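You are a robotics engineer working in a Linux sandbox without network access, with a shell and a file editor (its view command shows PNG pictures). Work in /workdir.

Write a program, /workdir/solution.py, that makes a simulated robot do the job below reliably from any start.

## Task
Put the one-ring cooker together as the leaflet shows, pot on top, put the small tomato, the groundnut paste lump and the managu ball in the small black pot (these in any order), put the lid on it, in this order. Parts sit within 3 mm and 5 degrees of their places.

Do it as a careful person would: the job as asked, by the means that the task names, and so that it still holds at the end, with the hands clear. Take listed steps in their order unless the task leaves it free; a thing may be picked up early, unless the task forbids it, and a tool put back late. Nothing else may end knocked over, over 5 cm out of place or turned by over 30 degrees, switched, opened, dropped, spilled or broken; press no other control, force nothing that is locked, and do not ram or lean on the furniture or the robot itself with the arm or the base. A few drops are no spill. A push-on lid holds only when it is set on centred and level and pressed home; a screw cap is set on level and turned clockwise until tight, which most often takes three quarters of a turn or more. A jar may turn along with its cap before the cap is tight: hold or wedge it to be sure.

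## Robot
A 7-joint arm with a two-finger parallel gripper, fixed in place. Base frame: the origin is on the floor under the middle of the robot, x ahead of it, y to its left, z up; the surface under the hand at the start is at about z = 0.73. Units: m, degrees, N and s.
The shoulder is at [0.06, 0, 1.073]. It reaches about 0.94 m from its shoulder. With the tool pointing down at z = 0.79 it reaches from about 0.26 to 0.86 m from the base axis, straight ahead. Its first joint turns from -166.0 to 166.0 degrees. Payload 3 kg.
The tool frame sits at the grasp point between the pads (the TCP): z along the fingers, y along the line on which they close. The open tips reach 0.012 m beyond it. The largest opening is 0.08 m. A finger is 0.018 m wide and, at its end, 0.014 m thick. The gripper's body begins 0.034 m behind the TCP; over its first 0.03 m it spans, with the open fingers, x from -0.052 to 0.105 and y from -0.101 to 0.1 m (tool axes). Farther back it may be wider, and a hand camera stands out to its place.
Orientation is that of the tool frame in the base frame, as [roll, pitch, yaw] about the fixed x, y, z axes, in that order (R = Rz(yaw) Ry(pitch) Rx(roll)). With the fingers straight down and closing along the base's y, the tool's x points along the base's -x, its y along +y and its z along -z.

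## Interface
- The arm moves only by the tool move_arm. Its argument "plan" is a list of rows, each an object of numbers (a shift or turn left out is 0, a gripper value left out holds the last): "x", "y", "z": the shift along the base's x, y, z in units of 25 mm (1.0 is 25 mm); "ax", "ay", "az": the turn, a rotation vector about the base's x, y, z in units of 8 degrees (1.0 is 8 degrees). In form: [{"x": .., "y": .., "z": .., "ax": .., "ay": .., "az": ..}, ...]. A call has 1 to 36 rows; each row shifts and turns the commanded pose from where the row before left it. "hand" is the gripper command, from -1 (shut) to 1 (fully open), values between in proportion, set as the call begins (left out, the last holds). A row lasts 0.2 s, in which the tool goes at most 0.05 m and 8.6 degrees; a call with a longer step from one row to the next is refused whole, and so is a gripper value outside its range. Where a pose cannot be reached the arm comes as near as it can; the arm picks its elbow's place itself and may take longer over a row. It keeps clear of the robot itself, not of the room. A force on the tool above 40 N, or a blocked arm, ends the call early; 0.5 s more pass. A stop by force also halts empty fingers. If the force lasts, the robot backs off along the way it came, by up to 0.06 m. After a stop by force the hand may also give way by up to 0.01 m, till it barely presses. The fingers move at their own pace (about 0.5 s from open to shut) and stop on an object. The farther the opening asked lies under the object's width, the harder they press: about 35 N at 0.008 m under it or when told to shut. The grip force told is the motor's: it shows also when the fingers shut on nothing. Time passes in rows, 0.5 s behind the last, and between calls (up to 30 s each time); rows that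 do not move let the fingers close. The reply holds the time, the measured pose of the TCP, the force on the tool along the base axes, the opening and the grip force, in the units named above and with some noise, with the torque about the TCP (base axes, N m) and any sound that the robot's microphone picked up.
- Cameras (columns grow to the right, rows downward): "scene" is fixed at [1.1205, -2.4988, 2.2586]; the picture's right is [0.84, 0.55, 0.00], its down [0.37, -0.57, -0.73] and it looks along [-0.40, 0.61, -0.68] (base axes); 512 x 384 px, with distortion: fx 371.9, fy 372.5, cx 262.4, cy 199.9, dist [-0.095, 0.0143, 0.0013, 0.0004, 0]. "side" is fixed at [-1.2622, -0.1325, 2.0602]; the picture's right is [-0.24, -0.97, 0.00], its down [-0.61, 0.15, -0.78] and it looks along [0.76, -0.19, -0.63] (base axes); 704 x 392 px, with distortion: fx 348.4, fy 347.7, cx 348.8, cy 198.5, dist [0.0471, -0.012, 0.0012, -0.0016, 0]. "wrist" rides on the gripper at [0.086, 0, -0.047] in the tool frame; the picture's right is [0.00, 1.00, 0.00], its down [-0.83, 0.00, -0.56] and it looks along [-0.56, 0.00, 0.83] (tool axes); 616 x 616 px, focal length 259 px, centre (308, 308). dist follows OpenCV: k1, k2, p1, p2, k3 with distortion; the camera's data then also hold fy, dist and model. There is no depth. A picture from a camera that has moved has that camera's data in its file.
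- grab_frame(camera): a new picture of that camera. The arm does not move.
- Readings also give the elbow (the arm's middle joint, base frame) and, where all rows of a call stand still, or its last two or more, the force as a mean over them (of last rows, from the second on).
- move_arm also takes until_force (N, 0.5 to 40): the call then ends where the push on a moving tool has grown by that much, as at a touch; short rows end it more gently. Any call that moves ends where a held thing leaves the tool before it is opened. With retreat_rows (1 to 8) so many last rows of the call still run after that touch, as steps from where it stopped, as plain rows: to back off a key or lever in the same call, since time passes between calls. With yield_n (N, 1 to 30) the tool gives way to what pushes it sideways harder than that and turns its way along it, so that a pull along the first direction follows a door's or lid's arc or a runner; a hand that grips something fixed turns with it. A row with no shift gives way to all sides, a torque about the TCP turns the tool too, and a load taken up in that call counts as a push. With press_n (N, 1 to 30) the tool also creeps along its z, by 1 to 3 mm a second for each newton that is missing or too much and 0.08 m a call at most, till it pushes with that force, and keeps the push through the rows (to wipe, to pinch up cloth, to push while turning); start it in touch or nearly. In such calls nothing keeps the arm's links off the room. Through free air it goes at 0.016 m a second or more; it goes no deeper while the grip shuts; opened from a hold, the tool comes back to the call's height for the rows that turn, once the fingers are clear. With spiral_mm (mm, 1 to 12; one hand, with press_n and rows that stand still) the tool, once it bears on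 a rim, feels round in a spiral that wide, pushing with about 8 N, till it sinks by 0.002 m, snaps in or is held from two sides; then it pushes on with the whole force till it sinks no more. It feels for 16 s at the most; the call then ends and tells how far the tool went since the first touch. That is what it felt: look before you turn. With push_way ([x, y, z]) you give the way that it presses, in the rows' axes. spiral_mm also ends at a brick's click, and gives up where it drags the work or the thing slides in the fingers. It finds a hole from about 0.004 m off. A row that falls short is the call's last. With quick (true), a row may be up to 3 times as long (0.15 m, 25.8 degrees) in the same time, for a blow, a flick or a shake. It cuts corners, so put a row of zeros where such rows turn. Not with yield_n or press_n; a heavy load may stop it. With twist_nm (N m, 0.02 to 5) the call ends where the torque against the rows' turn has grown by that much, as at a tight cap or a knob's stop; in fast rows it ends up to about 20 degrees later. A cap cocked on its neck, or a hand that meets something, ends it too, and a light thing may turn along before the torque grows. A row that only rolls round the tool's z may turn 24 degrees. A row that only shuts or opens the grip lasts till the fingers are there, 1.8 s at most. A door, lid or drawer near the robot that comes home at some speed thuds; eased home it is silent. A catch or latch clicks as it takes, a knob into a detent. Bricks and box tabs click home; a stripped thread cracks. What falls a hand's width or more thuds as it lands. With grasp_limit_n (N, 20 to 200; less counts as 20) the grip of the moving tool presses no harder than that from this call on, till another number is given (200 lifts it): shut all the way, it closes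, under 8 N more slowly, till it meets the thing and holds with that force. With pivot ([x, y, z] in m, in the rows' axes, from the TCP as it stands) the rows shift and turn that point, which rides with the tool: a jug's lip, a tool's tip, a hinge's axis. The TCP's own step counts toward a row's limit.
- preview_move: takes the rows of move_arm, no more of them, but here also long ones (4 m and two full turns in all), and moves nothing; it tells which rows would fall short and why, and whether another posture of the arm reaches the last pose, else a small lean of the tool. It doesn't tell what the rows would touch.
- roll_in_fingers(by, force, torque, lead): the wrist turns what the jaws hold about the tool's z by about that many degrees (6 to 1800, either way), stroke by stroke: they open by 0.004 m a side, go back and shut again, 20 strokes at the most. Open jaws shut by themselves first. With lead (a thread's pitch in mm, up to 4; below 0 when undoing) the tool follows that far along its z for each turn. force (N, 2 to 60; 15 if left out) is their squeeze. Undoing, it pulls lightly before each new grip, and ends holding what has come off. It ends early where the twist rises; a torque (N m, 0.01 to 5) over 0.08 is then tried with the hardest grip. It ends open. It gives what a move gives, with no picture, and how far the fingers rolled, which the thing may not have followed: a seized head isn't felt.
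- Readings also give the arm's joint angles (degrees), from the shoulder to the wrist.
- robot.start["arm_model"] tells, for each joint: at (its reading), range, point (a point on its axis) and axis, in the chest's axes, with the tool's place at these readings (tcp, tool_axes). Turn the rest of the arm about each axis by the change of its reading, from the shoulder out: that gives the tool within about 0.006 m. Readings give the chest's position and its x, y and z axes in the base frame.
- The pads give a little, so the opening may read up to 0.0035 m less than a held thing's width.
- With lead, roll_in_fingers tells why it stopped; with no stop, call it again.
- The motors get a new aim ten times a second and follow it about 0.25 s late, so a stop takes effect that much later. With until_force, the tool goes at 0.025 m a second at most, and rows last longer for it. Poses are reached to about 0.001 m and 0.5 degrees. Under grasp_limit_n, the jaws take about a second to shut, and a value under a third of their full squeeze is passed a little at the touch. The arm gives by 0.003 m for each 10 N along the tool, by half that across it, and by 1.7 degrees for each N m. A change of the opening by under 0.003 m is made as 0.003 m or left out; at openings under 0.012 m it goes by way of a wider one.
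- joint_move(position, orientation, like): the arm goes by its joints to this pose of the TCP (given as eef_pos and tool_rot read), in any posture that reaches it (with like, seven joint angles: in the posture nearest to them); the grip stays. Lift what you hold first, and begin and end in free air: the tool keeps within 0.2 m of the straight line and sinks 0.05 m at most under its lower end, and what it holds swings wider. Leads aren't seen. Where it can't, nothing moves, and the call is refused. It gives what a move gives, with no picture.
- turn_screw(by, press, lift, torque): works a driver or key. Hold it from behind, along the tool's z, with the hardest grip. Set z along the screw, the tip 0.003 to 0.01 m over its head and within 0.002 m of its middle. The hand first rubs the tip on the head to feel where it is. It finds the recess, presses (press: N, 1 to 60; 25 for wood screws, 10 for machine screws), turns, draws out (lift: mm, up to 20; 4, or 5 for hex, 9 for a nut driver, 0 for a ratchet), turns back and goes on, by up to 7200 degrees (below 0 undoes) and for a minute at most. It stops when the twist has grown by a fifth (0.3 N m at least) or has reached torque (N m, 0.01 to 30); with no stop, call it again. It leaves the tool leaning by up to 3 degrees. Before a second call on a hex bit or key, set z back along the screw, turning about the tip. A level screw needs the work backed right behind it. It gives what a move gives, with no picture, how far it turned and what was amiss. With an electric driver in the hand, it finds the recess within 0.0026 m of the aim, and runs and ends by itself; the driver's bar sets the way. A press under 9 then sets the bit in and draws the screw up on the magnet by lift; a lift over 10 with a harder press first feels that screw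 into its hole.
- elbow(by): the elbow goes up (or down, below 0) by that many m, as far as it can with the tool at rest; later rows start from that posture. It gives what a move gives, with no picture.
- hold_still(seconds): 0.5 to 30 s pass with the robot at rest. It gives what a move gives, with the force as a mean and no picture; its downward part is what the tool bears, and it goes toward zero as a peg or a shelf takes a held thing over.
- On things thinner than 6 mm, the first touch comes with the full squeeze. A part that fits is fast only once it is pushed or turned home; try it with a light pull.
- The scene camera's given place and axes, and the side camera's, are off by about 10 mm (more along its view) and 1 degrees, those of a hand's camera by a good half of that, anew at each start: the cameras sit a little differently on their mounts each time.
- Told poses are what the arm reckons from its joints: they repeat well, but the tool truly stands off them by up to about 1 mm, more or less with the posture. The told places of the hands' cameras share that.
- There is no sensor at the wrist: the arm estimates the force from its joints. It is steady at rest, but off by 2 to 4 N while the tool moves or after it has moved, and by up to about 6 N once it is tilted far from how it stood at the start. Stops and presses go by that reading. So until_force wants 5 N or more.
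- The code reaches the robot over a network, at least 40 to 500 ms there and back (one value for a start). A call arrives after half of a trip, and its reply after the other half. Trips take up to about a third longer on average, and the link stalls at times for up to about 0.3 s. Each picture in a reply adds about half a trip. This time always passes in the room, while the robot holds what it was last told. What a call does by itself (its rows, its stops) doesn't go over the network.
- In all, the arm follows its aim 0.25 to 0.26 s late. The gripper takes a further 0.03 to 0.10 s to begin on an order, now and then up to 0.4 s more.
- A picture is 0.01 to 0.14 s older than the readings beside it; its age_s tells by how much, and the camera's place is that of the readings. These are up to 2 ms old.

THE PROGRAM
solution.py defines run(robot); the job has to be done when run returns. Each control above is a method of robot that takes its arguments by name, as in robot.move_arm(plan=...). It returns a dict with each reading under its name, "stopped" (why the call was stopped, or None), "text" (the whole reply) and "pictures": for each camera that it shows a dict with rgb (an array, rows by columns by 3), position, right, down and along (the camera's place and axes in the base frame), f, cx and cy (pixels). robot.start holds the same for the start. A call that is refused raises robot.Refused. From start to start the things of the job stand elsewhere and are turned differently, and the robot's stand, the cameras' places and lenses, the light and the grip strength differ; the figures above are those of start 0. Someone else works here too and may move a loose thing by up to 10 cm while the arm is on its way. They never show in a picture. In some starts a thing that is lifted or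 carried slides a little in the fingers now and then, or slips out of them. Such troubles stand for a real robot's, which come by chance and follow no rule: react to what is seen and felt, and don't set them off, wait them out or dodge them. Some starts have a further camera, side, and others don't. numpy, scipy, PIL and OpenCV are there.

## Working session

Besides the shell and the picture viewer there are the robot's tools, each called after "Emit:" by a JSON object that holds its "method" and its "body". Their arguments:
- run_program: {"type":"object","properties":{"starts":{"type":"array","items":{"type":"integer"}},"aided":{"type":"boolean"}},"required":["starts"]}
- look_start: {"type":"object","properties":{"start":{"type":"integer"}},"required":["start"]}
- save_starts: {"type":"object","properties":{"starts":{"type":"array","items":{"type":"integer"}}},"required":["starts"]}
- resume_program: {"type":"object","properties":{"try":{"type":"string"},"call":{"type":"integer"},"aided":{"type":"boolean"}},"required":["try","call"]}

Start 0 reads:
time_s: 0.0
eef_pos: [0.3986, 0.3932, 1.0386]
tool_rot: [-180.0, 0.0, 180.0]
force: [0.0, 0.0, 0.0]
moment: [0.0, 0.0, 0.0]
opening: 0.08
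finger_force: 0.1
joint angles: [48.7, -2.8, 0.6, 127.0, 0.0, 55.8, 49.3]
elbow: [0.103, 0.0511, 1.393]
chest position: [-0.0001, 0.0002, 1.0731]
chest axes: [[1.0, -0.0002, 0.0], [0.0002, 1.0, 0.0], [0.0, 0.0, 1.0]]
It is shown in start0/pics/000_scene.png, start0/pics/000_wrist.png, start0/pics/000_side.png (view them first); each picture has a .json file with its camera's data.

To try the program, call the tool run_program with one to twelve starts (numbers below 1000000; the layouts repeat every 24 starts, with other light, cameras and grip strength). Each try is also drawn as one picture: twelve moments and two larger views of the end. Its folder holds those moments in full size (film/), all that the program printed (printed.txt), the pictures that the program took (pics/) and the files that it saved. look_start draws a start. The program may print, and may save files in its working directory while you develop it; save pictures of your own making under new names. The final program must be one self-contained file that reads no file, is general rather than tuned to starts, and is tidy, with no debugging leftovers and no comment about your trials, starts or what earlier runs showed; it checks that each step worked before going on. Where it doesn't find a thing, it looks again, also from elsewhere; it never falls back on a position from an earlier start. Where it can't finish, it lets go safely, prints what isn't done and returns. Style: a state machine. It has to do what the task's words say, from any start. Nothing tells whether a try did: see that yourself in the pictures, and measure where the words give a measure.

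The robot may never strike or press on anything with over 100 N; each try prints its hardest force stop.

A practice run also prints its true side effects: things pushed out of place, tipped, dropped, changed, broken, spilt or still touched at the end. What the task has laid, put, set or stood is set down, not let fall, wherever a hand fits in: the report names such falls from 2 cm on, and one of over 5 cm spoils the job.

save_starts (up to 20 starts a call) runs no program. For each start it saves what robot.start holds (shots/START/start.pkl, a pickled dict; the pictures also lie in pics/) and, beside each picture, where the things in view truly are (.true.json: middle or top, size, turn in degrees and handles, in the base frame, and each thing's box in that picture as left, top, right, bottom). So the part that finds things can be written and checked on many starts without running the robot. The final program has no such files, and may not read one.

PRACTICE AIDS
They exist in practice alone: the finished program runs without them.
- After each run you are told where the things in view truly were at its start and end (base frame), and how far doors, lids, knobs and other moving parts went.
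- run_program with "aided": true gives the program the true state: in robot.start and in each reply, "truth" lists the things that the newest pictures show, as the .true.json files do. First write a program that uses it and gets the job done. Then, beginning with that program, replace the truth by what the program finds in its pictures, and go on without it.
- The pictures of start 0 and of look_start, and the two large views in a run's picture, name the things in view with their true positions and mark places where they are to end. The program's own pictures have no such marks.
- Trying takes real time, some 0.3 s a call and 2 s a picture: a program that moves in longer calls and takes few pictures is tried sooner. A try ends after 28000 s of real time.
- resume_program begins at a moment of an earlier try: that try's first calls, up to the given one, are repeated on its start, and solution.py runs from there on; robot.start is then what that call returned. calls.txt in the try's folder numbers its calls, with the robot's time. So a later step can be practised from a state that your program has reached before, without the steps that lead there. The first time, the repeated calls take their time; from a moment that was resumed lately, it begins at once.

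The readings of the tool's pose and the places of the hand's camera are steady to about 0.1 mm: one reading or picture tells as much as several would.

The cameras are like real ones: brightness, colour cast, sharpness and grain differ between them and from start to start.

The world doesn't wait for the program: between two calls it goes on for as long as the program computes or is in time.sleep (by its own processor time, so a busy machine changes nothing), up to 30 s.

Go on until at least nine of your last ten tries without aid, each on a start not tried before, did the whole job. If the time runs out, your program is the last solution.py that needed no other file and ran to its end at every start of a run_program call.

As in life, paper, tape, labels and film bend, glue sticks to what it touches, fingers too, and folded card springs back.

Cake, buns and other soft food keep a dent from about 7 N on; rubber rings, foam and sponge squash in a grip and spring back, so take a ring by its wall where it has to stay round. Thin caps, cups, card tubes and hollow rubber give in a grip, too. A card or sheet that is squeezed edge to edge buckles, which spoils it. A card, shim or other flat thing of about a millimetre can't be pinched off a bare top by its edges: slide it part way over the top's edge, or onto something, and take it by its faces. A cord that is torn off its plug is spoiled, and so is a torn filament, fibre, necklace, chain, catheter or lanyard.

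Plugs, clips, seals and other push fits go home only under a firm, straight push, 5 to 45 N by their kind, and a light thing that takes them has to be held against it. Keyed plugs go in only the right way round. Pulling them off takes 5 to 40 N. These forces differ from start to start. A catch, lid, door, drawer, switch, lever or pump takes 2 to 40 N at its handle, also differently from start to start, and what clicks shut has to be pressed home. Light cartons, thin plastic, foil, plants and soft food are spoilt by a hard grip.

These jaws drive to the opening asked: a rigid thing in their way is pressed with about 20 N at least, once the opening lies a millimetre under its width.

```bash
cd /workdir; ls -laR . | head -50; cat start0/pics/*.json; nproc; free -g; python3 -c "import sys, numpy, scipy, cv2, PIL; print(sys.version, numpy.__version__, scipy.__version__, cv2.__version__, PIL.__version__)"; pip list 2>/dev/null
```

```text
.:
total 16
drwxr-xr-x  4 agent agent 4096 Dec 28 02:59 .
drwxr-xr-x 22 root  root  4096 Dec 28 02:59 ..
drwxr-xr-x  2 agent agent 4096 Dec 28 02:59 pics
drwxr-xr-x  3 agent agent 4096 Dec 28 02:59 start0

./pics:
total 8
drwxr-xr-x 2 agent agent 4096 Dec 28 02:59 .
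drwxr-xr-x 4 agent agent 4096 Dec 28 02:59 ..

./start0:
total 12
drwxr-xr-x 3 agent agent 4096 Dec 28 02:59 .
drwxr-xr-x 4 agent agent 4096 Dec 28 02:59 ..
drwxr-xr-x 2 agent agent 4096 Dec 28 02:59 pics

./start0/pics:
total 1252
drwxr-xr-x 2 agent agent   4096 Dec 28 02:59 .
drwxr-xr-x 3 agent agent   4096 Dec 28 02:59 ..
-rw-r--r-- 1 agent agent    275 Jan  1  1970 000_scene.json
-rw-r--r-- 1 agent agent 291119 Jan  1  1970 000_scene.png
-rw-r--r-- 1 agent agent    278 Jan  1  1970 000_side.json
-rw-r--r-- 1 agent agent 425349 Jan  1  1970 000_side.png
-rw-r--r-- 1 agent agent    194 Jan  1  1970 000_wrist.json
-rw-r--r-- 1 agent agent 540252 Jan  1  1970 000_wrist.png
{"position": [1.1205, -2.4988, 2.2586], "right": [0.8377, 0.5461, 0.0], "down": [0.3728, -0.5718, -0.7308], "along": [-0.3991, 0.6122, -0.6826], "f": 371.9, "cx": 262.4, "cy": 199.9, "fy": 372.5, "dist": [-0.095, 0.0143, 0.0013, 0.0004, 0], "model": "radial", "age_s": 0.022}{"position": [-1.2622, -0.1325, 2.0602], "right": [-0.2386, -0.9711, 0.0], "down": [-0.6084, 0.1495, -0.7794], "along": [0.7569, -0.186, -0.6265], "f": 348.4, "cx": 348.8, "cy": 198.5, "fy": 347.7, "dist": [0.0471, -0.012, 0.0012, -0.0016, 0], "model": "radial", "age_s": 0.042}{"position": [0.3128, 0.3925, 1.0853], "right": [-0.0011, 1.0, 0.0005], "down": [0.8269, 0.0006, 0.5623], "along": [0.5623, 0.001, -0.8269], "f": 259.4, "cx": 308.0, "cy": 308.0, "age_s": 0.033}2
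               total        used        free      shared  buff/cache   available
Mem:               3           0           3           0           0           3
Swap:              0           0           0
3.13.15 (main, Aug  5 2026, 12:25:43) [GCC 15.3.0] 2.3.5 1.16.1 4.12.0 12.3.0
```

View /workdir/start0/pics/000_scene.png

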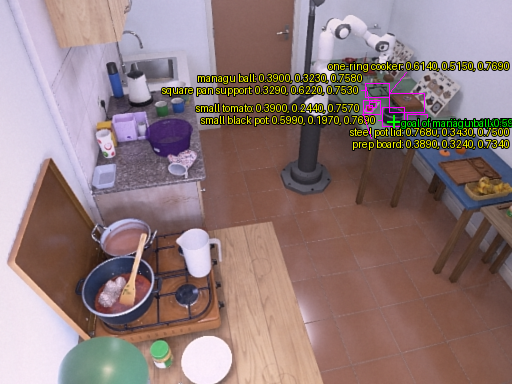

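View /workdir/start0/pics/000_wrist.png

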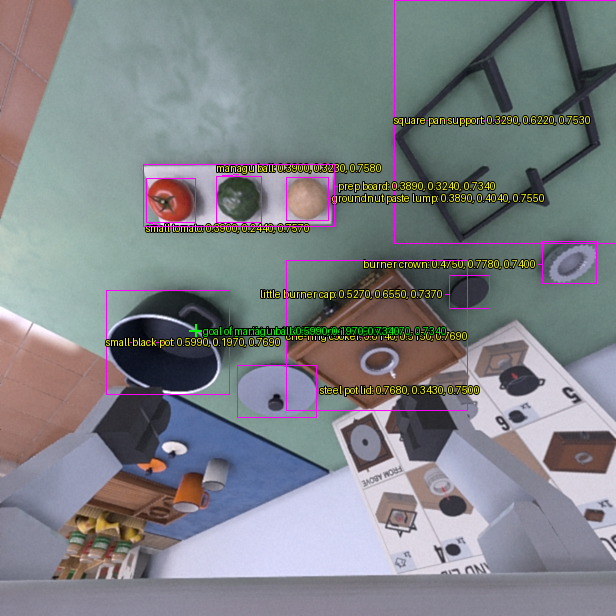

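View /workdir/start0/pics/000_side.png

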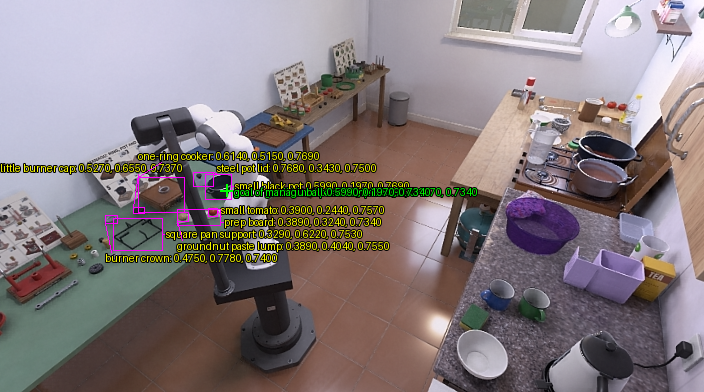

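Emit:
{"method": "save_starts", "body": {"starts": [0,1,2,3,4,5,6,7,8,9,10,11,12,13,14,15,16,17,18,19]}}

```text
shots/0: start.pkl, pics/000_scene.true.json, pics/000_wrist.true.json, pics/000_side.true.json
shots/1: start.pkl, pics/000_scene.true.json, pics/000_wrist.true.json, pics/000_side.true.json
shots/2: start.pkl, pics/000_scene.true.json, pics/000_wrist.true.json, pics/000_side.true.json
shots/3: start.pkl, pics/000_scene.true.json, pics/000_wrist.true.json, pics/000_side.true.json
shots/4: start.pkl, pics/000_scene.true.json, pics/000_wrist.true.json, pics/000_side.true.json
shots/5: start.pkl, pics/000_scene.true.json, pics/000_wrist.true.json, pics/000_side.true.json
shots/6: start.pkl, pics/000_scene.true.json, pics/000_wrist.true.json, pics/000_side.true.json
shots/7: start.pkl, pics/000_scene.true.json, pics/000_wrist.true.json, pics/000_side.true.json
shots/8: start.pkl, pics/000_scene.true.json, pics/000_wrist.true.json, pics/000_side.true.json
shots/9: start.pkl, pics/000_scene.true.json, pics/000_wrist.true.json, pics/000_side.true.json
shots/10: start.pkl, pics/000_scene.true.json, pics/000_wrist.true.json, pics/000_side.true.json
shots/11: start.pkl, pics/000_scene.true.json, pics/000_wrist.true.json, pics/000_side.true.json
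shots/12: start.pkl, pics/000_scene.true.json, pics/000_wrist.true.json, pics/000_side.true.json
shots/13: start.pkl, pics/000_scene.true.json, pics/000_wrist.true.json, pics/000_side.true.json
shots/14: start.pkl, pics/000_scene.true.json, pics/000_wrist.true.json, pics/000_side.true.json
shots/15: start.pkl, pics/000_scene.true.json, pics/000_wrist.true.json, pics/000_side.true.json
shots/16: start.pkl, pics/000_scene.true.json, pics/000_wrist.true.json, pics/000_side.true.json
shots/17: start.pkl, pics/000_scene.true.json, pics/000_wrist.true.json, pics/000_side.true.json
shots/18: start.pkl, pics/000_scene.true.json, pics/000_wrist.true.json, pics/000_side.true.json
shots/19: start.pkl, pics/000_scene.true.json, pics/000_wrist.true.json, pics/000_side.true.json
```

```bash
cd /workdir; ls -R shots | head -40; cat shots/0/pics/*wrist.true.json
```

```text
shots:
0
1
10
11
12
13
14
15
16
17
18
19
2
3
4
5
6
7
8
9

shots/0:
pics
start.pkl

shots/0/pics:
000_scene.json
000_scene.png
000_scene.true.json
000_side.json
000_side.png
000_side.true.json
000_wrist.json
000_wrist.png
000_wrist.true.json

shots/1:
pics
start.pkl
{"time_s": 0.0, "things": [{"name": "burner crown", "centre": [0.475, 0.778, 0.74], "size": [0.058, 0.058, 0.021], "yaw": -135.0, "tilt": 0, "foot_top_z": [0.73, 0.751], "box": [542, 241, 596, 283]}, {"name": "little burner cap", "centre": [0.527, 0.655, 0.737], "size": [0.056, 0.056, 0.015], "yaw": 170.0, "tilt": 0, "foot_top_z": [0.73, 0.745], "box": [449, 275, 489, 308]}, {"name": "square pan support", "centre": [0.329, 0.622, 0.753], "size": [0.17, 0.17, 0.046], "yaw": -47.0, "tilt": 0, "foot_top_z": [0.73, 0.776], "box": [394, 0, 616, 243]}, {"name": "small black pot", "centre": [0.599, 0.197, 0.769], "size": [0.221, 0.158, 0.078], "yaw": -44.0, "tilt":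 0, "foot_top_z": [0.73, 0.808], "box": [106, 290, 229, 394]}, {"name": "small tomato", "centre": [0.39, 0.244, 0.757], "size": [0.049, 0.049, 0.037], "yaw": -159.0, "tilt": 0, "foot_top_z": [0.738, 0.775], "box": [146, 178, 195, 222]}, {"name": "pot", "top": [0.599, 0.197, 0.734], "size": [0.106, 0.106], "yaw": -44.0}, {"name": "groundnut paste lump", "centre": [0.389, 0.404, 0.755], "size": [0.05, 0.047, 0.034], "yaw": 91.0, "tilt": 0, "foot_top_z": [0.738, 0.772], "box": [286, 177, 328, 220]}, {"name": "managu ball", "centre": [0.39, 0.323, 0.758], "size": [0.054, 0.052, 0.04], "yaw": 91.0, "tilt": 0, "foot_top_z": [0.738, 0.778], "box": [216, 176, 261, 222]}, {"name": "steel pot lid", "centre": [0.768, 0.343, 0.75], "size": [0.162, 0.162, 0.041], "yaw": 123.0, "tilt": 0, "foot_top_z": [0.73, 0.771], "box": [237, 365, 316, 417]}, {"name": "prep board", "centre": [0.389, 0.324, 0.734], "size": [0.225, 0.07, 0.008], "yaw": 91.0, "tilt": 0, "foot_top_z": [0.73, 0.738], "box": [143, 164, 334, 226]}, {"name": "one-ring cooker", "centre": [0.614, 0.515, 0.769], "size": [0.21, 0.24, 0.079], "yaw": -45.0, "tilt": 0, "foot_top_z": [0.73, 0.809], "box": [286, 260, 467, 410]}]}
```

Emit:
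{"method": "save_starts", "body": {"starts": [20,21,22,23,24,25,26,27,28,29,30,31,32,33,34,35,36,37,38,39]}}

```text
shots/20: start.pkl, pics/000_scene.true.json, pics/000_wrist.true.json, pics/000_side.true.json
shots/21: start.pkl, pics/000_scene.true.json, pics/000_wrist.true.json, pics/000_side.true.json
shots/22: start.pkl, pics/000_scene.true.json, pics/000_wrist.true.json, pics/000_side.true.json
shots/23: start.pkl, pics/000_scene.true.json, pics/000_wrist.true.json, pics/000_side.true.json
shots/24: start.pkl, pics/000_scene.true.json, pics/000_wrist.true.json, pics/000_side.true.json
shots/25: start.pkl, pics/000_scene.true.json, pics/000_wrist.true.json, pics/000_side.true.json
shots/26: start.pkl, pics/000_scene.true.json, pics/000_wrist.true.json, pics/000_side.true.json
shots/27: start.pkl, pics/000_scene.true.json, pics/000_wrist.true.json, pics/000_side.true.json
shots/28: start.pkl, pics/000_scene.true.json, pics/000_wrist.true.json, pics/000_side.true.json
shots/29: start.pkl, pics/000_scene.true.json, pics/000_wrist.true.json, pics/000_side.true.json
shots/30: start.pkl, pics/000_scene.true.json, pics/000_wrist.true.json, pics/000_side.true.json
shots/31: start.pkl, pics/000_scene.true.json, pics/000_wrist.true.json, pics/000_side.true.json
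shots/32: start.pkl, pics/000_scene.true.json, pics/000_wrist.true.json, pics/000_side.true.json
shots/33: start.pkl, pics/000_scene.true.json, pics/000_wrist.true.json, pics/000_side.true.json
shots/34: start.pkl, pics/000_scene.true.json, pics/000_wrist.true.json, pics/000_side.true.json
shots/35: start.pkl, pics/000_scene.true.json, pics/000_wrist.true.json, pics/000_side.true.json
shots/36: start.pkl, pics/000_scene.true.json, pics/000_wrist.true.json, pics/000_side.true.json
shots/37: start.pkl, pics/000_scene.true.json, pics/000_wrist.true.json, pics/000_side.true.json
shots/38: start.pkl, pics/000_scene.true.json, pics/000_wrist.true.json, pics/000_side.true.json
shots/39: start.pkl, pics/000_scene.true.json, pics/000_wrist.true.json, pics/000_side.true.json
```

```bash
cd /workdir; cat > show.py <<'E'
import json,pickle,numpy as np
s=pickle.load(open('shots/0/start.pkl','rb'))
for k,v in s.items():
    if k!='pictures': print(k,v)
print({k:list(v) for k,v in s['pictures'].items()})
for i in range(24):
    s=pickle.load(open(f'shots/{i}/start.pkl','rb'))
    T={}
    for c in s['pictures']:
        for t in json.load(open(f'shots/{i}/pics/000_{c}.true.json'))['things']: T[t['name']]=t
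    print('---',i,s['eef_pos'],s['tool_rot'],s['chest_position'] if 'chest_position' in s else '',s['pictures']['wrist']['f'], list(s['pictures']))
    for n in sorted(T):
        t=T[n]; print('   ',n,t.get('centre',t.get('top')),t['size'],t['yaw'],t.get('tilt'))
E
python3 show.py
```

```text
stopped None
text time_s: 0.0
eef_pos: [0.3986, 0.3932, 1.0386]
tool_rot: [-180.0, 0.0, 180.0]
force: [0.0, 0.0, 0.0]
moment: [0.0, 0.0, 0.0]
opening: 0.08
finger_force: 0.1
joint angles: [48.7, -2.8, 0.6, 127.0, 0.0, 55.8, 49.3]
elbow: [0.103, 0.0511, 1.393]
chest position: [-0.0001, 0.0002, 1.0731]
chest axes: [[1.0, -0.0002, 0.0], [0.0002, 1.0, 0.0], [0.0, 0.0, 1.0]]
time_s 0.0
eef_pos [0.3986, 0.3932, 1.0386]
tool_rot [-180.0, 0.0, 180.0]
force [0.0, 0.0, 0.0]
moment [0.0, 0.0, 0.0]
opening 0.08
finger_force 0.1
joint angles [48.7, -2.8, 0.6, 127.0, 0.0, 55.8, 49.3]
elbow [0.103, 0.0511, 1.393]
chest position [-0.0001, 0.0002, 1.0731]
chest axes [[1.0, -0.0002, 0.0], [0.0002, 1.0, 0.0], [0.0, 0.0, 1.0]]
arm_model {'at': [48.67, -2.84, 0.63, 126.99, 0.03, 55.83, 49.27], 'range': [[-164.0, 164.0], [-99.0, 99.0], [-164.0, 164.0], [6.0, 174.0], [-164.0, 164.0], [-33.0, 179.0], [-209.0, 119.0]], 'point': [[0.06, 0.0, 0.0], [0.06, 0.0, 0.0], [0.0497, -0.0117, 0.3156], [0.1034, 0.0507, 0.3197], [0.3409, 0.3267, 0.1724], [0.3409, 0.3267, 0.1724], [0.3983, 0.3934, 0.0654]], 'axis': [[0.0, 0.0, 1.0], [-0.7509, 0.6604, 0.0], [-0.0327, -0.0372, 0.9988], [-0.7582, 0.6521, -0.0005], [0.5398, 0.6272, -0.5614], [-0.758, 0.6523, -0.0002], [0.0003, 0.0001, -1.0]], 'slides': [False, False, False, False, False, False, False], 'tcp': [0.3983, 0.3934, -0.0346], 'tool_axes': [[-1.0, -0.0003, -0.0003], [-0.0003, 1.0, 0.0001], [0.0003, 0.0001, -1.0]]}
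{'scene': ['position', 'right', 'down', 'along', 'f', 'cx', 'cy', 'fy', 'dist', 'model', 'age_s', 'rgb'], 'wrist': ['position', 'right', 'down', 'along', 'f', 'cx', 'cy', 'age_s', 'rgb'], 'side': ['position', 'right', 'down', 'along', 'f', 'cx', 'cy', 'fy', 'dist', 'model', 'age_s', 'rgb']}
--- 0 [0.3986, 0.3932, 1.0386] [-180.0, 0.0, 180.0]  259.4 ['scene', 'wrist', 'side']
    burner crown [0.475, 0.778, 0.74] [0.058, 0.058, 0.021] -135.0 0
    groundnut paste lump [0.389, 0.404, 0.755] [0.05, 0.047, 0.034] 91.0 0
    little burner cap [0.527, 0.655, 0.737] [0.056, 0.056, 0.015] 170.0 0
    managu ball [0.39, 0.323, 0.758] [0.054, 0.052, 0.04] 91.0 0
    one-ring cooker [0.614, 0.515, 0.769] [0.21, 0.24, 0.079] -45.0 0
    pot [0.599, 0.197, 0.734] [0.106, 0.106] -44.0 None
    prep board [0.389, 0.324, 0.734] [0.225, 0.07, 0.008] 91.0 0
    small black pot [0.599, 0.197, 0.769] [0.221, 0.158, 0.078] -44.0 0
    small tomato [0.39, 0.244, 0.757] [0.049, 0.049, 0.037] -159.0 0
    square pan support [0.329, 0.622, 0.753] [0.17, 0.17, 0.046] -47.0 0
    steel pot lid [0.768, 0.343, 0.75] [0.162, 0.162, 0.041] 123.0 0
--- 1 [0.0407, -0.4248, 1.0122] [-180.0, 0.0, -180.0]  259.4 ['scene', 'wrist', 'side']
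    burner crown [0.719, -0.408, 0.74] [0.058, 0.058, 0.021] 33.0 0
    groundnut paste lump [0.443, -0.35, 0.755] [0.05, 0.047, 0.034] -56.0 0
    little burner cap [0.66, -0.331, 0.737] [0.056, 0.056, 0.015] -33.0 0
    managu ball [0.398, -0.283, 0.758] [0.054, 0.052, 0.04] -56.0 0
    pot [0.164, -0.496, 0.734] [0.106, 0.106] -82.0 None
    small black pot [0.164, -0.496, 0.769] [0.221, 0.158, 0.078] -82.0 0
    small tomato [0.354, -0.218, 0.757] [0.049, 0.049, 0.037] 54.0 0
    square pan support [0.555, -0.189, 0.753] [0.17, 0.17, 0.046] 32.0 0
    steel pot lid [0.417, -0.687, 0.75] [0.162, 0.162, 0.041] -124.0 0
--- 2 [0.4755, 0.0961, 1.0147] [-180.0, 0.0, 180.0]  259.4 ['scene', 'wrist', 'side']
    burner crown [0.784, 0.22, 0.74] [0.058, 0.058, 0.021] 37.0 0
    crank grip [0.655, 0.39, 0.758] [0.029, 0.029, 0.056] -90.0 0
    groundnut paste lump [0.571, -0.037, 0.755] [0.05, 0.047, 0.034] -85.0 0
    little burner cap [0.877, 0.307, 0.737] [0.056, 0.056, 0.015] -13.0 0
    managu ball [0.563, 0.043, 0.758] [0.054, 0.052, 0.04] -85.0 0
    one-ring cooker [0.748, -0.02, 0.769] [0.21, 0.24, 0.079] -90.0 0
    prep board [0.563, 0.042, 0.734] [0.225, 0.07, 0.008] -85.0 0
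    small black pot [0.589, -0.257, 0.769] [0.221, 0.158, 0.078] -176.0 0
    small tomato [0.556, 0.122, 0.757] [0.049, 0.049, 0.037] 25.0 0
    square pan support [0.61, 0.265, 0.753] [0.17, 0.17, 0.046] 0.0 0
    steel pot lid [0.805, -0.252, 0.75] [0.162, 0.162, 0.041] -90.0 0
    upper burr [0.565, 0.415, 0.74] [0.056, 0.056, 0.021] -90.0 0
--- 3 [0.4365, 0.2329, 1.0178] [180.0, 0.0, -180.0]  259.4 ['scene', 'wrist', 'side']
    burner crown [0.825, 0.255, 0.74] [0.058, 0.058, 0.021] 168.0 0
    crank grip [0.655, 0.39, 0.758] [0.029, 0.029, 0.056] -90.0 0
    feed worm [0.655, 0.518, 0.747] [0.025, 0.025, 0.034] -90.0 0
    groundnut paste lump [0.4, -0.082, 0.755] [0.05, 0.047, 0.034] 177.0 0
    little burner cap [0.728, 0.209, 0.737] [0.056, 0.056, 0.015] -28.0 0
    lower burr [0.565, 0.505, 0.737] [0.056, 0.056, 0.015] -90.0 0
    managu ball [0.481, -0.086, 0.758] [0.054, 0.052, 0.04] 177.0 0
    pot [0.536, -0.255, 0.734] [0.106, 0.106] -173.0 None
    prep board [0.48, -0.087, 0.734] [0.225, 0.07, 0.008] 177.0 0
    small black pot [0.536, -0.255, 0.769] [0.221, 0.158, 0.078] -173.0 0
    small tomato [0.56, -0.091, 0.757] [0.049, 0.049, 0.037] -73.0 0
    spacer collar [0.655, 0.455, 0.745] [0.022, 0.022, 0.03] -90.0 0
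    spindle cap [0.73, 0.382, 0.74] [0.022, 0.022, 0.02] -90.0 0
    square pan support [0.539, 0.245, 0.753] [0.17, 0.17, 0.046] 12.0 0
    steel pot lid [0.771, -0.287, 0.75] [0.162, 0.162, 0.041] -91.0 0
    upper burr [0.565, 0.415, 0.74] [0.056, 0.056, 0.021] -90.0 0
--- 4 [0.3915, 0.1197, 1.0082] [180.0, 0.0, -180.0]  259.4 ['scene', 'wrist', 'side']
    burner crown [0.743, 0.192, 0.74] [0.058, 0.058, 0.021] -141.0 0
    groundnut paste lump [0.57, 0.074, 0.755] [0.05, 0.047, 0.034] 0.0 0
    little burner cap [0.85, 0.332, 0.737] [0.056, 0.056, 0.015] 179.0 0
    managu ball [0.489, 0.075, 0.758] [0.054, 0.052, 0.04] 0.0 0
    one-ring cooker [0.748, 0.03, 0.769] [0.21, 0.24, 0.079] -90.0 0
    prep board [0.49, 0.075, 0.734] [0.225, 0.07, 0.008] 0.0 0
    small black pot [0.536, -0.216, 0.769] [0.221, 0.158, 0.078] -89.0 0
    small tomato [0.41, 0.076, 0.757] [0.049, 0.049, 0.037] 110.0 0
    square pan support [0.547, 0.286, 0.753] [0.17, 0.17, 0.046] -106.0 0
    steel pot lid [0.777, -0.199, 0.75] [0.162, 0.162, 0.041] -93.0 0
--- 5 [0.3998, 0.3219, 1.0159] [-180.0, 0.0, 180.0]  259.4 ['scene', 'wrist', 'side']
    burner crown [0.681, 0.159, 0.74] [0.058, 0.058, 0.021] -111.0 0
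    crank grip [0.705, 0.39, 0.758] [0.029, 0.029, 0.056] -90.0 0
    groundnut paste lump [0.57, -0.079, 0.755] [0.05, 0.047, 0.034] -11.0 0
    little burner cap [0.866, 0.328, 0.737] [0.056, 0.056, 0.015] 13.0 0
    lower burr [0.615, 0.505, 0.737] [0.056, 0.056, 0.015] -90.0 0
    managu ball [0.491, -0.063, 0.758] [0.054, 0.052, 0.04] -11.0 0
    small black pot [0.633, -0.277, 0.769] [0.221, 0.158, 0.078] 69.0 0
    small tomato [0.413, -0.047, 0.757] [0.049, 0.049, 0.037] 99.0 0
    spacer collar [0.705, 0.455, 0.745] [0.022, 0.022, 0.03] -90.0 0
    square pan support [0.537, 0.166, 0.753] [0.17, 0.17, 0.046] 0.0 0
    steel pot lid [0.848, -0.296, 0.75] [0.162, 0.162, 0.041] -88.0 0
    upper burr [0.615, 0.415, 0.74] [0.056, 0.056, 0.021] -90.0 0
--- 6 [0.3904, -0.0087, 1.0405] [-179.9, 0.0, -179.8]  259.4 ['scene', 'wrist', 'side']
    burner crown [0.819, 0.282, 0.74] [0.058, 0.058, 0.021] 24.0 0
    groundnut paste lump [0.555, 0.018, 0.755] [0.05, 0.047, 0.034] -40.0 0
    little burner cap [0.769, 0.394, 0.737] [0.056, 0.056, 0.015] -77.0 0
    managu ball [0.494, 0.071, 0.758] [0.054, 0.052, 0.04] -40.0 0
    pot [0.516, -0.2, 0.734] [0.106, 0.106] 133.0 None
    prep board [0.495, 0.07, 0.734] [0.225, 0.07, 0.008] -40.0 0
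    small black pot [0.516, -0.2, 0.769] [0.221, 0.158, 0.078] 133.0 0
    small tomato [0.434, 0.122, 0.757] [0.049, 0.049, 0.037] 70.0 0
    square pan support [0.46, 0.319, 0.753] [0.17, 0.17, 0.046] 60.0 0
    steel pot lid [0.757, -0.181, 0.75] [0.162, 0.162, 0.041] 84.0 0
--- 7 [0.3906, 0.0767, 1.0847] [180.0, 0.0, 180.0]  259.4 ['scene', 'wrist', 'side']
    burner crown [0.826, 0.159, 0.74] [0.058, 0.058, 0.021] -28.0 0
    groundnut paste lump [0.576, -0.09, 0.755] [0.05, 0.047, 0.034] -90.0 0
    little burner cap [0.815, 0.338, 0.737] [0.056, 0.056, 0.015] 144.0 0
    managu ball [0.577, -0.009, 0.758] [0.054, 0.052, 0.04] -90.0 0
    pot [0.492, -0.28, 0.734] [0.106, 0.106] -98.0 None
    prep board [0.577, -0.01, 0.734] [0.225, 0.07, 0.008] -90.0 0
    small black pot [0.492, -0.28, 0.769] [0.221, 0.158, 0.078] -98.0 0
    small tomato [0.577, 0.07, 0.757] [0.049, 0.049, 0.037] 20.0 0
    square pan support [0.565, 0.234, 0.753] [0.17, 0.17, 0.046] -117.0 0
    steel pot lid [0.786, -0.295, 0.75] [0.162, 0.162, 0.041] -77.0 0
--- 8 [0.4457, 0.1167, 1.0112] [-180.0, 0.0, 179.9]  259.4 ['scene', 'wrist', 'side']
    burner crown [0.383, 0.757, 0.74] [0.058, 0.058, 0.021] 158.0 0
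    groundnut paste lump [0.384, 0.206, 0.755] [0.05, 0.047, 0.034] -125.0 0
    little burner cap [0.473, 0.647, 0.737] [0.056, 0.056, 0.015] -114.0 0
    managu ball [0.431, 0.273, 0.758] [0.054, 0.052, 0.04] -125.0 0
    pot [0.578, 0.138, 0.734] [0.106, 0.106] -38.0 None
    prep board [0.43, 0.272, 0.734] [0.225, 0.07, 0.008] -125.0 0
    small black pot [0.578, 0.138, 0.769] [0.221, 0.158, 0.078] -38.0 0
    small tomato [0.476, 0.337, 0.757] [0.049, 0.049, 0.037] -15.0 0
    square pan support [0.325, 0.448, 0.753] [0.17, 0.17, 0.046] -41.0 0
    steel pot lid [0.803, 0.364, 0.75] [0.162, 0.162, 0.041] -137.0 0
--- 9 [0.4198, -0.274, 1.0638] [-180.0, 0.0, 180.0]  259.4 ['scene', 'wrist', 'side']
    burner crown [0.893, 0.273, 0.74] [0.058, 0.058, 0.021] -89.0 0
    groundnut paste lump [0.539, -0.109, 0.755] [0.05, 0.047, 0.034] -93.0 0
    little burner cap [0.787, 0.199, 0.737] [0.056, 0.056, 0.015] -87.0 0
    managu ball [0.544, -0.028, 0.758] [0.054, 0.052, 0.04] -93.0 0
    pot [0.526, -0.267, 0.734] [0.106, 0.106] -15.0 None
    prep board [0.544, -0.029, 0.734] [0.225, 0.07, 0.008] -93.0 0
    small black pot [0.526, -0.267, 0.769] [0.221, 0.158, 0.078] -15.0 0
    small tomato [0.548, 0.051, 0.757] [0.049, 0.049, 0.037] 17.0 0
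    square pan support [0.54, 0.197, 0.753] [0.17, 0.17, 0.046] -87.0 0
    steel pot lid [0.79, -0.258, 0.75] [0.162, 0.162, 0.041] -82.0 0
--- 10 [0.4815, -0.038, 1.0407] [-180.0, 0.0, -179.9]  259.4 ['scene', 'wrist', 'side']
    burner crown [0.676, -0.426, 0.74] [0.058, 0.058, 0.021] -6.0 0
    crank grip [0.739, -0.187, 0.758] [0.029, 0.029, 0.056] -135.0 0
    groundnut paste lump [0.369, -0.43, 0.755] [0.05, 0.047, 0.034] -78.0 0
    little burner cap [0.831, -0.415, 0.737] [0.056, 0.056, 0.015] -60.0 0
    lower burr [0.757, -0.042, 0.737] [0.056, 0.056, 0.015] -135.0 0
    managu ball [0.353, -0.351, 0.758] [0.054, 0.052, 0.04] -78.0 0
    small black pot [0.208, -0.566, 0.769] [0.221, 0.158, 0.078] -54.0 0
    small tomato [0.338, -0.274, 0.757] [0.049, 0.049, 0.037] 32.0 0
    spacer collar [0.785, -0.141, 0.745] [0.022, 0.022, 0.03] -135.0 0
    square pan support [0.589, -0.261, 0.753] [0.17, 0.17, 0.046] -131.0 0
    steel pot lid [0.362, -0.739, 0.75] [0.162, 0.162, 0.041] -133.0 0
    upper burr [0.693, -0.106, 0.74] [0.056, 0.056, 0.021] -135.0 0
--- 11 [0.4388, 0.0709, 1.095] [180.0, 0.0, -180.0]  259.4 ['scene', 'wrist', 'side']
    burner crown [0.827, 0.094, 0.74] [0.058, 0.058, 0.021] -151.0 0
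    groundnut paste lump [0.486, 0.029, 0.755] [0.05, 0.047, 0.034] 102.0 0
    little burner cap [0.763, 0.26, 0.737] [0.056, 0.056, 0.015] 92.0 0
    managu ball [0.503, -0.05, 0.758] [0.054, 0.052, 0.04] 102.0 0
    pot [0.474, -0.305, 0.734] [0.106, 0.106] 18.0 None
    prep board [0.503, -0.049, 0.734] [0.225, 0.07, 0.008] 102.0 0
    small black pot [0.474, -0.305, 0.769] [0.221, 0.158, 0.078] 18.0 0
    small tomato [0.52, -0.127, 0.757] [0.049, 0.049, 0.037] -148.0 0
    square pan support [0.568, 0.194, 0.753] [0.17, 0.17, 0.046] 90.0 0
    steel pot lid [0.721, -0.319, 0.75] [0.162, 0.162, 0.041] -92.0 0
--- 12 [0.4879, -0.2161, 1.0371] [-180.0, -0.1, -179.9]  259.4 ['scene', 'wrist', 'side']
    burner crown [0.665, -0.447, 0.74] [0.058, 0.058, 0.021] -179.0 0
    crank grip [0.739, -0.187, 0.758] [0.029, 0.029, 0.056] -135.0 0
    groundnut paste lump [0.292, -0.428, 0.755] [0.05, 0.047, 0.034] -79.0 0
    little burner cap [0.822, -0.42, 0.737] [0.056, 0.056, 0.015] 158.0 0
    lower burr [0.757, -0.042, 0.737] [0.056, 0.056, 0.015] -135.0 0
    managu ball [0.277, -0.348, 0.758] [0.054, 0.052, 0.04] -79.0 0
    one-ring cooker [0.515, -0.543, 0.769] [0.21, 0.24, 0.079] -135.0 0
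    prep board [0.277, -0.35, 0.734] [0.225, 0.07, 0.008] -79.0 0
    small black pot [0.195, -0.592, 0.769] [0.221, 0.158, 0.078] 163.0 0
    small tomato [0.262, -0.271, 0.757] [0.049, 0.049, 0.037] 31.0 0
    spacer collar [0.785, -0.141, 0.745] [0.022, 0.022, 0.03] -135.0 0
    spindle cap [0.786, -0.246, 0.74] [0.022, 0.022, 0.02] -135.0 0
    square pan support [0.446, -0.191, 0.753] [0.17, 0.17, 0.046] 138.0 0
    steel pot lid [0.391, -0.747, 0.75] [0.162, 0.162, 0.041] -135.0 0
    upper burr [0.693, -0.106, 0.74] [0.056, 0.056, 0.021] -135.0 0
--- 13 [0.4982, -0.1403, 1.0773] [180.0, 0.0, 180.0]  259.4 ['scene', 'wrist', 'side']
    burner crown [0.839, 0.365, 0.74] [0.058, 0.058, 0.021] -79.0 0
    groundnut paste lump [0.539, 0.224, 0.755] [0.05, 0.047, 0.034] 45.0 0
    little burner cap [0.801, 0.459, 0.737] [0.056, 0.056, 0.015] -50.0 0
    managu ball [0.483, 0.167, 0.758] [0.054, 0.052, 0.04] 45.0 0
    pot [0.505, -0.059, 0.734] [0.106, 0.106] -13.0 None
    small black pot [0.505, -0.059, 0.769] [0.221, 0.158, 0.078] -13.0 0
    small tomato [0.427, 0.111, 0.757] [0.049, 0.049, 0.037] 155.0 0
    square pan support [0.583, 0.425, 0.753] [0.17, 0.17, 0.046] -112.0 0
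    steel pot lid [0.769, -0.092, 0.75] [0.162, 0.162, 0.041] 114.0 0
--- 14 [0.4791, 0.1984, 1.0937] [-180.0, 0.0, -180.0]  259.4 ['scene', 'wrist', 'side']
    burner crown [0.825, 0.064, 0.74] [0.058, 0.058, 0.021] 116.0 0
    crank grip [0.655, 0.29, 0.758] [0.029, 0.029, 0.056] -90.0 0
    feed worm [0.655, 0.418, 0.747] [0.025, 0.025, 0.034] -90.0 0
    groundnut paste lump [0.56, -0.053, 0.755] [0.05, 0.047, 0.034] 1.0 0
    little burner cap [0.909, 0.198, 0.737] [0.056, 0.056, 0.015] 72.0 0
    lower burr [0.565, 0.405, 0.737] [0.056, 0.056, 0.015] -90.0 0
    managu ball [0.479, -0.054, 0.758] [0.054, 0.052, 0.04] 1.0 0
    pot [0.494, -0.364, 0.734] [0.106, 0.106] 65.0 None
    prep board [0.48, -0.054, 0.734] [0.225, 0.07, 0.008] 1.0 0
    small black pot [0.494, -0.364, 0.769] [0.221, 0.158, 0.078] 65.0 0
    small tomato [0.4, -0.055, 0.757] [0.049, 0.049, 0.037] 111.0 0
    spacer collar [0.655, 0.355, 0.745] [0.022, 0.022, 0.03] -90.0 0
    spindle cap [0.73, 0.282, 0.74] [0.022, 0.022, 0.02] -90.0 0
    square pan support [0.634, 0.109, 0.753] [0.17, 0.17, 0.046] 81.0 0
    steel pot lid [0.796, -0.401, 0.75] [0.162, 0.162, 0.041] -88.0 0
    upper burr [0.565, 0.315, 0.74] [0.056, 0.056, 0.021] -90.0 0
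--- 15 [0.4151, 0.2684, 1.0802] [180.0, 0.0, -180.0]  259.4 ['scene', 'wrist', 'side']
    burner crown [0.795, 0.15, 0.74] [0.058, 0.058, 0.021] 148.0 0
    crank grip [0.655, 0.39, 0.758] [0.029, 0.029, 0.056] -90.0 0
    groundnut paste lump [0.518, 0.057, 0.755] [0.05, 0.047, 0.034] 51.0 0
    little burner cap [0.771, 0.286, 0.737] [0.056, 0.056, 0.015] -57.0 0
    lower burr [0.565, 0.505, 0.737] [0.056, 0.056, 0.015] -90.0 0
    managu ball [0.466, -0.006, 0.758] [0.054, 0.052, 0.04] 51.0 0
    prep board [0.467, -0.005, 0.734] [0.225, 0.07, 0.008] 51.0 0
    small black pot [0.447, -0.234, 0.769] [0.221, 0.158, 0.078] -175.0 0
    small tomato [0.416, -0.066, 0.757] [0.049, 0.049, 0.037] 161.0 0
    square pan support [0.479, 0.243, 0.753] [0.17, 0.17, 0.046] 42.0 0
    steel pot lid [0.745, -0.261, 0.75] [0.162, 0.162, 0.041] -94.0 0
    upper burr [0.565, 0.415, 0.74] [0.056, 0.056, 0.021] -90.0 0
--- 16 [0.473, -0.0019, 1.0518] [180.0, 0.0, 179.8]  259.4 ['scene', 'wrist', 'side']
    burner crown [0.847, 0.049, 0.74] [0.058, 0.058, 0.021] -25.0 0
    crank grip [0.705, 0.24, 0.758] [0.029, 0.029, 0.056] -90.0 0
    groundnut paste lump [0.521, -0.234, 0.755] [0.05, 0.047, 0.034] -120.0 0
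    little burner cap [0.912, 0.191, 0.737] [0.056, 0.056, 0.015] 77.0 0
    managu ball [0.562, -0.165, 0.758] [0.054, 0.052, 0.04] -120.0 0
    prep board [0.562, -0.166, 0.734] [0.225, 0.07, 0.008] -120.0 0
    small black pot [0.56, -0.441, 0.769] [0.221, 0.158, 0.078] -60.0 0
    small tomato [0.602, -0.097, 0.757] [0.049, 0.049, 0.037] -10.0 0
    square pan support [0.587, 0.081, 0.753] [0.17, 0.17, 0.046] 70.0 0
    steel pot lid [0.796, -0.382, 0.75] [0.162, 0.162, 0.041] -89.0 0
    upper burr [0.615, 0.265, 0.74] [0.056, 0.056, 0.021] -90.0 0
--- 17 [0.3171, 0.3672, 1.0911] [-180.0, 0.0, -180.0]  259.4 ['scene', 'wrist', 'side']
    burner crown [0.792, 0.428, 0.74] [0.058, 0.058, 0.021] 14.0 0
    groundnut paste lump [0.551, 0.012, 0.755] [0.05, 0.047, 0.034] -86.0 0
    little burner cap [0.772, 0.312, 0.737] [0.056, 0.056, 0.015] -23.0 0
    managu ball [0.545, 0.092, 0.758] [0.054, 0.052, 0.04] -86.0 0
    small black pot [0.455, -0.204, 0.769] [0.221, 0.158, 0.078] 101.0 0
    small tomato [0.539, 0.171, 0.757] [0.049, 0.049, 0.037] 24.0 0
    square pan support [0.587, 0.348, 0.753] [0.17, 0.17, 0.046] 94.0 0
    steel pot lid [0.77, -0.206, 0.75] [0.162, 0.162, 0.041] 66.0 0
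--- 18 [0.2303, 0.3617, 1.009] [-179.9, 0.0, -179.9]  259.4 ['scene', 'wrist', 'side']
    burner crown [0.568, 0.548, 0.74] [0.058, 0.058, 0.021] 37.0 0
    crank grip [0.329, 0.668, 0.758] [0.029, 0.029, 0.056] -45.0 0
    groundnut paste lump [0.422, 0.225, 0.755] [0.05, 0.047, 0.034] -128.0 0
    little burner cap [0.524, 0.731, 0.737] [0.056, 0.056, 0.015] -97.0 0
    lower burr [0.184, 0.686, 0.737] [0.056, 0.056, 0.015] -45.0 0
    managu ball [0.472, 0.289, 0.758] [0.054, 0.052, 0.04] -128.0 0
    prep board [0.472, 0.288, 0.734] [0.225, 0.07, 0.008] -128.0 0
    small black pot [0.697, 0.093, 0.769] [0.221, 0.158, 0.078] -138.0 0
    small tomato [0.521, 0.351, 0.757] [0.049, 0.049, 0.037] -18.0 0
    spacer collar [0.283, 0.714, 0.745] [0.022, 0.022, 0.03] -45.0 0
    square pan support [0.367, 0.482, 0.753] [0.17, 0.17, 0.046] 80.0 0
    steel pot lid [0.867, 0.316, 0.75] [0.162, 0.162, 0.041] -37.0 0
    upper burr [0.248, 0.622, 0.74] [0.056, 0.056, 0.021] -45.0 0
--- 19 [0.1973, 0.5213, 1.0117] [180.0, 0.0, -179.9]  259.4 ['scene', 'wrist', 'side']
    burner crown [0.499, 0.651, 0.74] [0.058, 0.058, 0.021] 138.0 0
    crank grip [0.258, 0.739, 0.758] [0.029, 0.029, 0.056] -45.0 0
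    feed worm [0.168, 0.829, 0.747] [0.025, 0.025, 0.034] -45.0 0
    groundnut paste lump [0.365, 0.38, 0.755] [0.05, 0.047, 0.034] 120.0 0
    little burner cap [0.402, 0.739, 0.737] [0.056, 0.056, 0.015] -176.0 0
    lower burr [0.113, 0.757, 0.737] [0.056, 0.056, 0.015] -45.0 0
    managu ball [0.405, 0.31, 0.758] [0.054, 0.052, 0.04] 120.0 0
    mill thumb nut [0.271, 0.832, 0.739] [0.03, 0.03, 0.019] -45.0 0
    prep board [0.405, 0.311, 0.734] [0.225, 0.07, 0.008] 120.0 0
    small black pot [0.657, 0.203, 0.769] [0.221, 0.158, 0.078] -148.0 0
    small tomato [0.445, 0.242, 0.757] [0.049, 0.049, 0.037] -130.0 0
    spacer collar [0.212, 0.785, 0.745] [0.022, 0.022, 0.03] -45.0 0
    spindle cap [0.317, 0.786, 0.74] [0.022, 0.022, 0.02] -45.0 0
    square pan support [0.295, 0.546, 0.753] [0.17, 0.17, 0.046] -52.0 0
    steel pot lid [0.817, 0.376, 0.75] [0.162, 0.162, 0.041] -51.0 0
    upper burr [0.177, 0.693, 0.74] [0.056, 0.056, 0.021] -45.0 0
--- 20 [0.44, 0.2038, 1.0634] [179.9, -0.1, 179.5]  259.4 ['scene', 'wrist', 'side']
    burner crown [0.687, 0.291, 0.74] [0.058, 0.058, 0.021] 147.0 0
    groundnut paste lump [0.57, 0.001, 0.755] [0.05, 0.047, 0.034] -80.0 0
    little burner cap [0.793, 0.352, 0.737] [0.056, 0.056, 0.015] 59.0 0
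    managu ball [0.556, 0.081, 0.758] [0.054, 0.052, 0.04] -80.0 0
    one-ring cooker [0.748, 0.08, 0.769] [0.21, 0.24, 0.079] -90.0 0
    pot [0.553, -0.189, 0.734] [0.106, 0.106] -53.0 None
    prep board [0.556, 0.08, 0.734] [0.225, 0.07, 0.008] -80.0 0
    small black pot [0.553, -0.189, 0.769] [0.221, 0.158, 0.078] -53.0 0
    small tomato [0.542, 0.158, 0.757] [0.049, 0.049, 0.037] 30.0 0
    square pan support [0.463, 0.347, 0.753] [0.17, 0.17, 0.046] 118.0 0
    steel pot lid [0.796, -0.149, 0.75] [0.162, 0.162, 0.041] -94.0 0
--- 21 [0.3928, -0.3144, 1.0921] [179.9, 0.0, -180.0]  259.4 ['scene', 'wrist', 'side']
    burner crown [0.747, 0.103, 0.74] [0.058, 0.058, 0.021] -81.0 0
    groundnut paste lump [0.409, -0.162, 0.755] [0.05, 0.047, 0.034] -159.0 0
    little burner cap [0.882, 0.238, 0.737] [0.056, 0.056, 0.015] -147.0 0
    managu ball [0.485, -0.134, 0.758] [0.054, 0.052, 0.04] -159.0 0
    pot [0.54, -0.41, 0.734] [0.106, 0.106] 27.0 None
    prep board [0.484, -0.134, 0.734] [0.225, 0.07, 0.008] -159.0 0
    small black pot [0.54, -0.41, 0.769] [0.221, 0.158, 0.078] 27.0 0
    small tomato [0.559, -0.106, 0.757] [0.049, 0.049, 0.037] -49.0 0
    square pan support [0.593, 0.102, 0.753] [0.17, 0.17, 0.046] -172.0 0
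    steel pot lid [0.785, -0.39, 0.75] [0.162, 0.162, 0.041] -88.0 0
--- 22 [0.4651, -0.0709, 1.0004] [180.0, 0.0, -180.0]  259.4 ['scene', 'wrist', 'side']
    burner crown [0.802, 0.169, 0.74] [0.058, 0.058, 0.021] 13.0 0
    groundnut paste lump [0.523, -0.097, 0.755] [0.05, 0.047, 0.034] -90.0 0
    little burner cap [0.876, 0.263, 0.737] [0.056, 0.056, 0.015] -110.0 0
    managu ball [0.523, -0.016, 0.758] [0.054, 0.052, 0.04] -90.0 0
    one-ring cooker [0.748, -0.02, 0.769] [0.21, 0.24, 0.079] -90.0 0
    pot [0.51, -0.288, 0.734] [0.106, 0.106] 151.0 None
    prep board [0.523, -0.017, 0.734] [0.225, 0.07, 0.008] -90.0 0
    small black pot [0.51, -0.288, 0.769] [0.221, 0.158, 0.078] 151.0 0
    small tomato [0.523, 0.063, 0.757] [0.049, 0.049, 0.037] 20.0 0
    square pan support [0.539, 0.237, 0.753] [0.17, 0.17, 0.046] -143.0 0
    steel pot lid [0.776, -0.258, 0.75] [0.162, 0.162, 0.041] -103.0 0
--- 23 [0.399, 0.2761, 1.0086] [180.0, 0.0, -179.9]  259.4 ['scene', 'wrist', 'side']
    burner crown [0.49, 0.382, 0.74] [0.058, 0.058, 0.021] 150.0 0
    groundnut paste lump [0.39, 0.33, 0.755] [0.05, 0.047, 0.034] -39.0 0
    little burner cap [0.515, 0.73, 0.737] [0.056, 0.056, 0.015] 157.0 0
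    managu ball [0.328, 0.381, 0.758] [0.054, 0.052, 0.04] -39.0 0
    one-ring cooker [0.614, 0.515, 0.769] [0.21, 0.24, 0.079] -45.0 0
    prep board [0.329, 0.38, 0.734] [0.225, 0.07, 0.008] -39.0 0
    small black pot [0.613, 0.118, 0.769] [0.221, 0.158, 0.078] 101.0 0
    small tomato [0.266, 0.431, 0.757] [0.049, 0.049, 0.037] 71.0 0
    square pan support [0.353, 0.611, 0.753] [0.17, 0.17, 0.046] -39.0 0
    steel pot lid [0.788, 0.313, 0.75] [0.162, 0.162, 0.041] -61.0 0
```

```bash
cd /workdir; cat > mont.py <<'E'
import sys,cv2,numpy as np
def mont(files,out,cols=3,size=None):
    ims=[cv2.imread(f) for f in files]
    if size: ims=[cv2.resize(i,size,interpolation=cv2.INTER_AREA) for i in ims]
    for i,f in zip(ims,files): cv2.putText(i,f[-34:],(4,14),0,0.45,(0,255,255),1)
    while len(ims)%cols: ims.append(np.zeros_like(ims[0]))
    cv2.imwrite(out,np.vstack([np.hstack(ims[i:i+cols]) for i in range(0,len(ims),cols)]))
if __name__=='__main__':
    mont(sys.argv[3:],sys.argv[1],int(sys.argv[2]))
E
mkdir -p v; python3 mont.py v/m1.png 3 shots/{1,2,3,4,5,6}/pics/000_wrist.png;  python3 mont.py v/m2.png 3 shots/{7,10,13,18,23,24}/pics/000_wrist.png
```

```text
(no output)
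```

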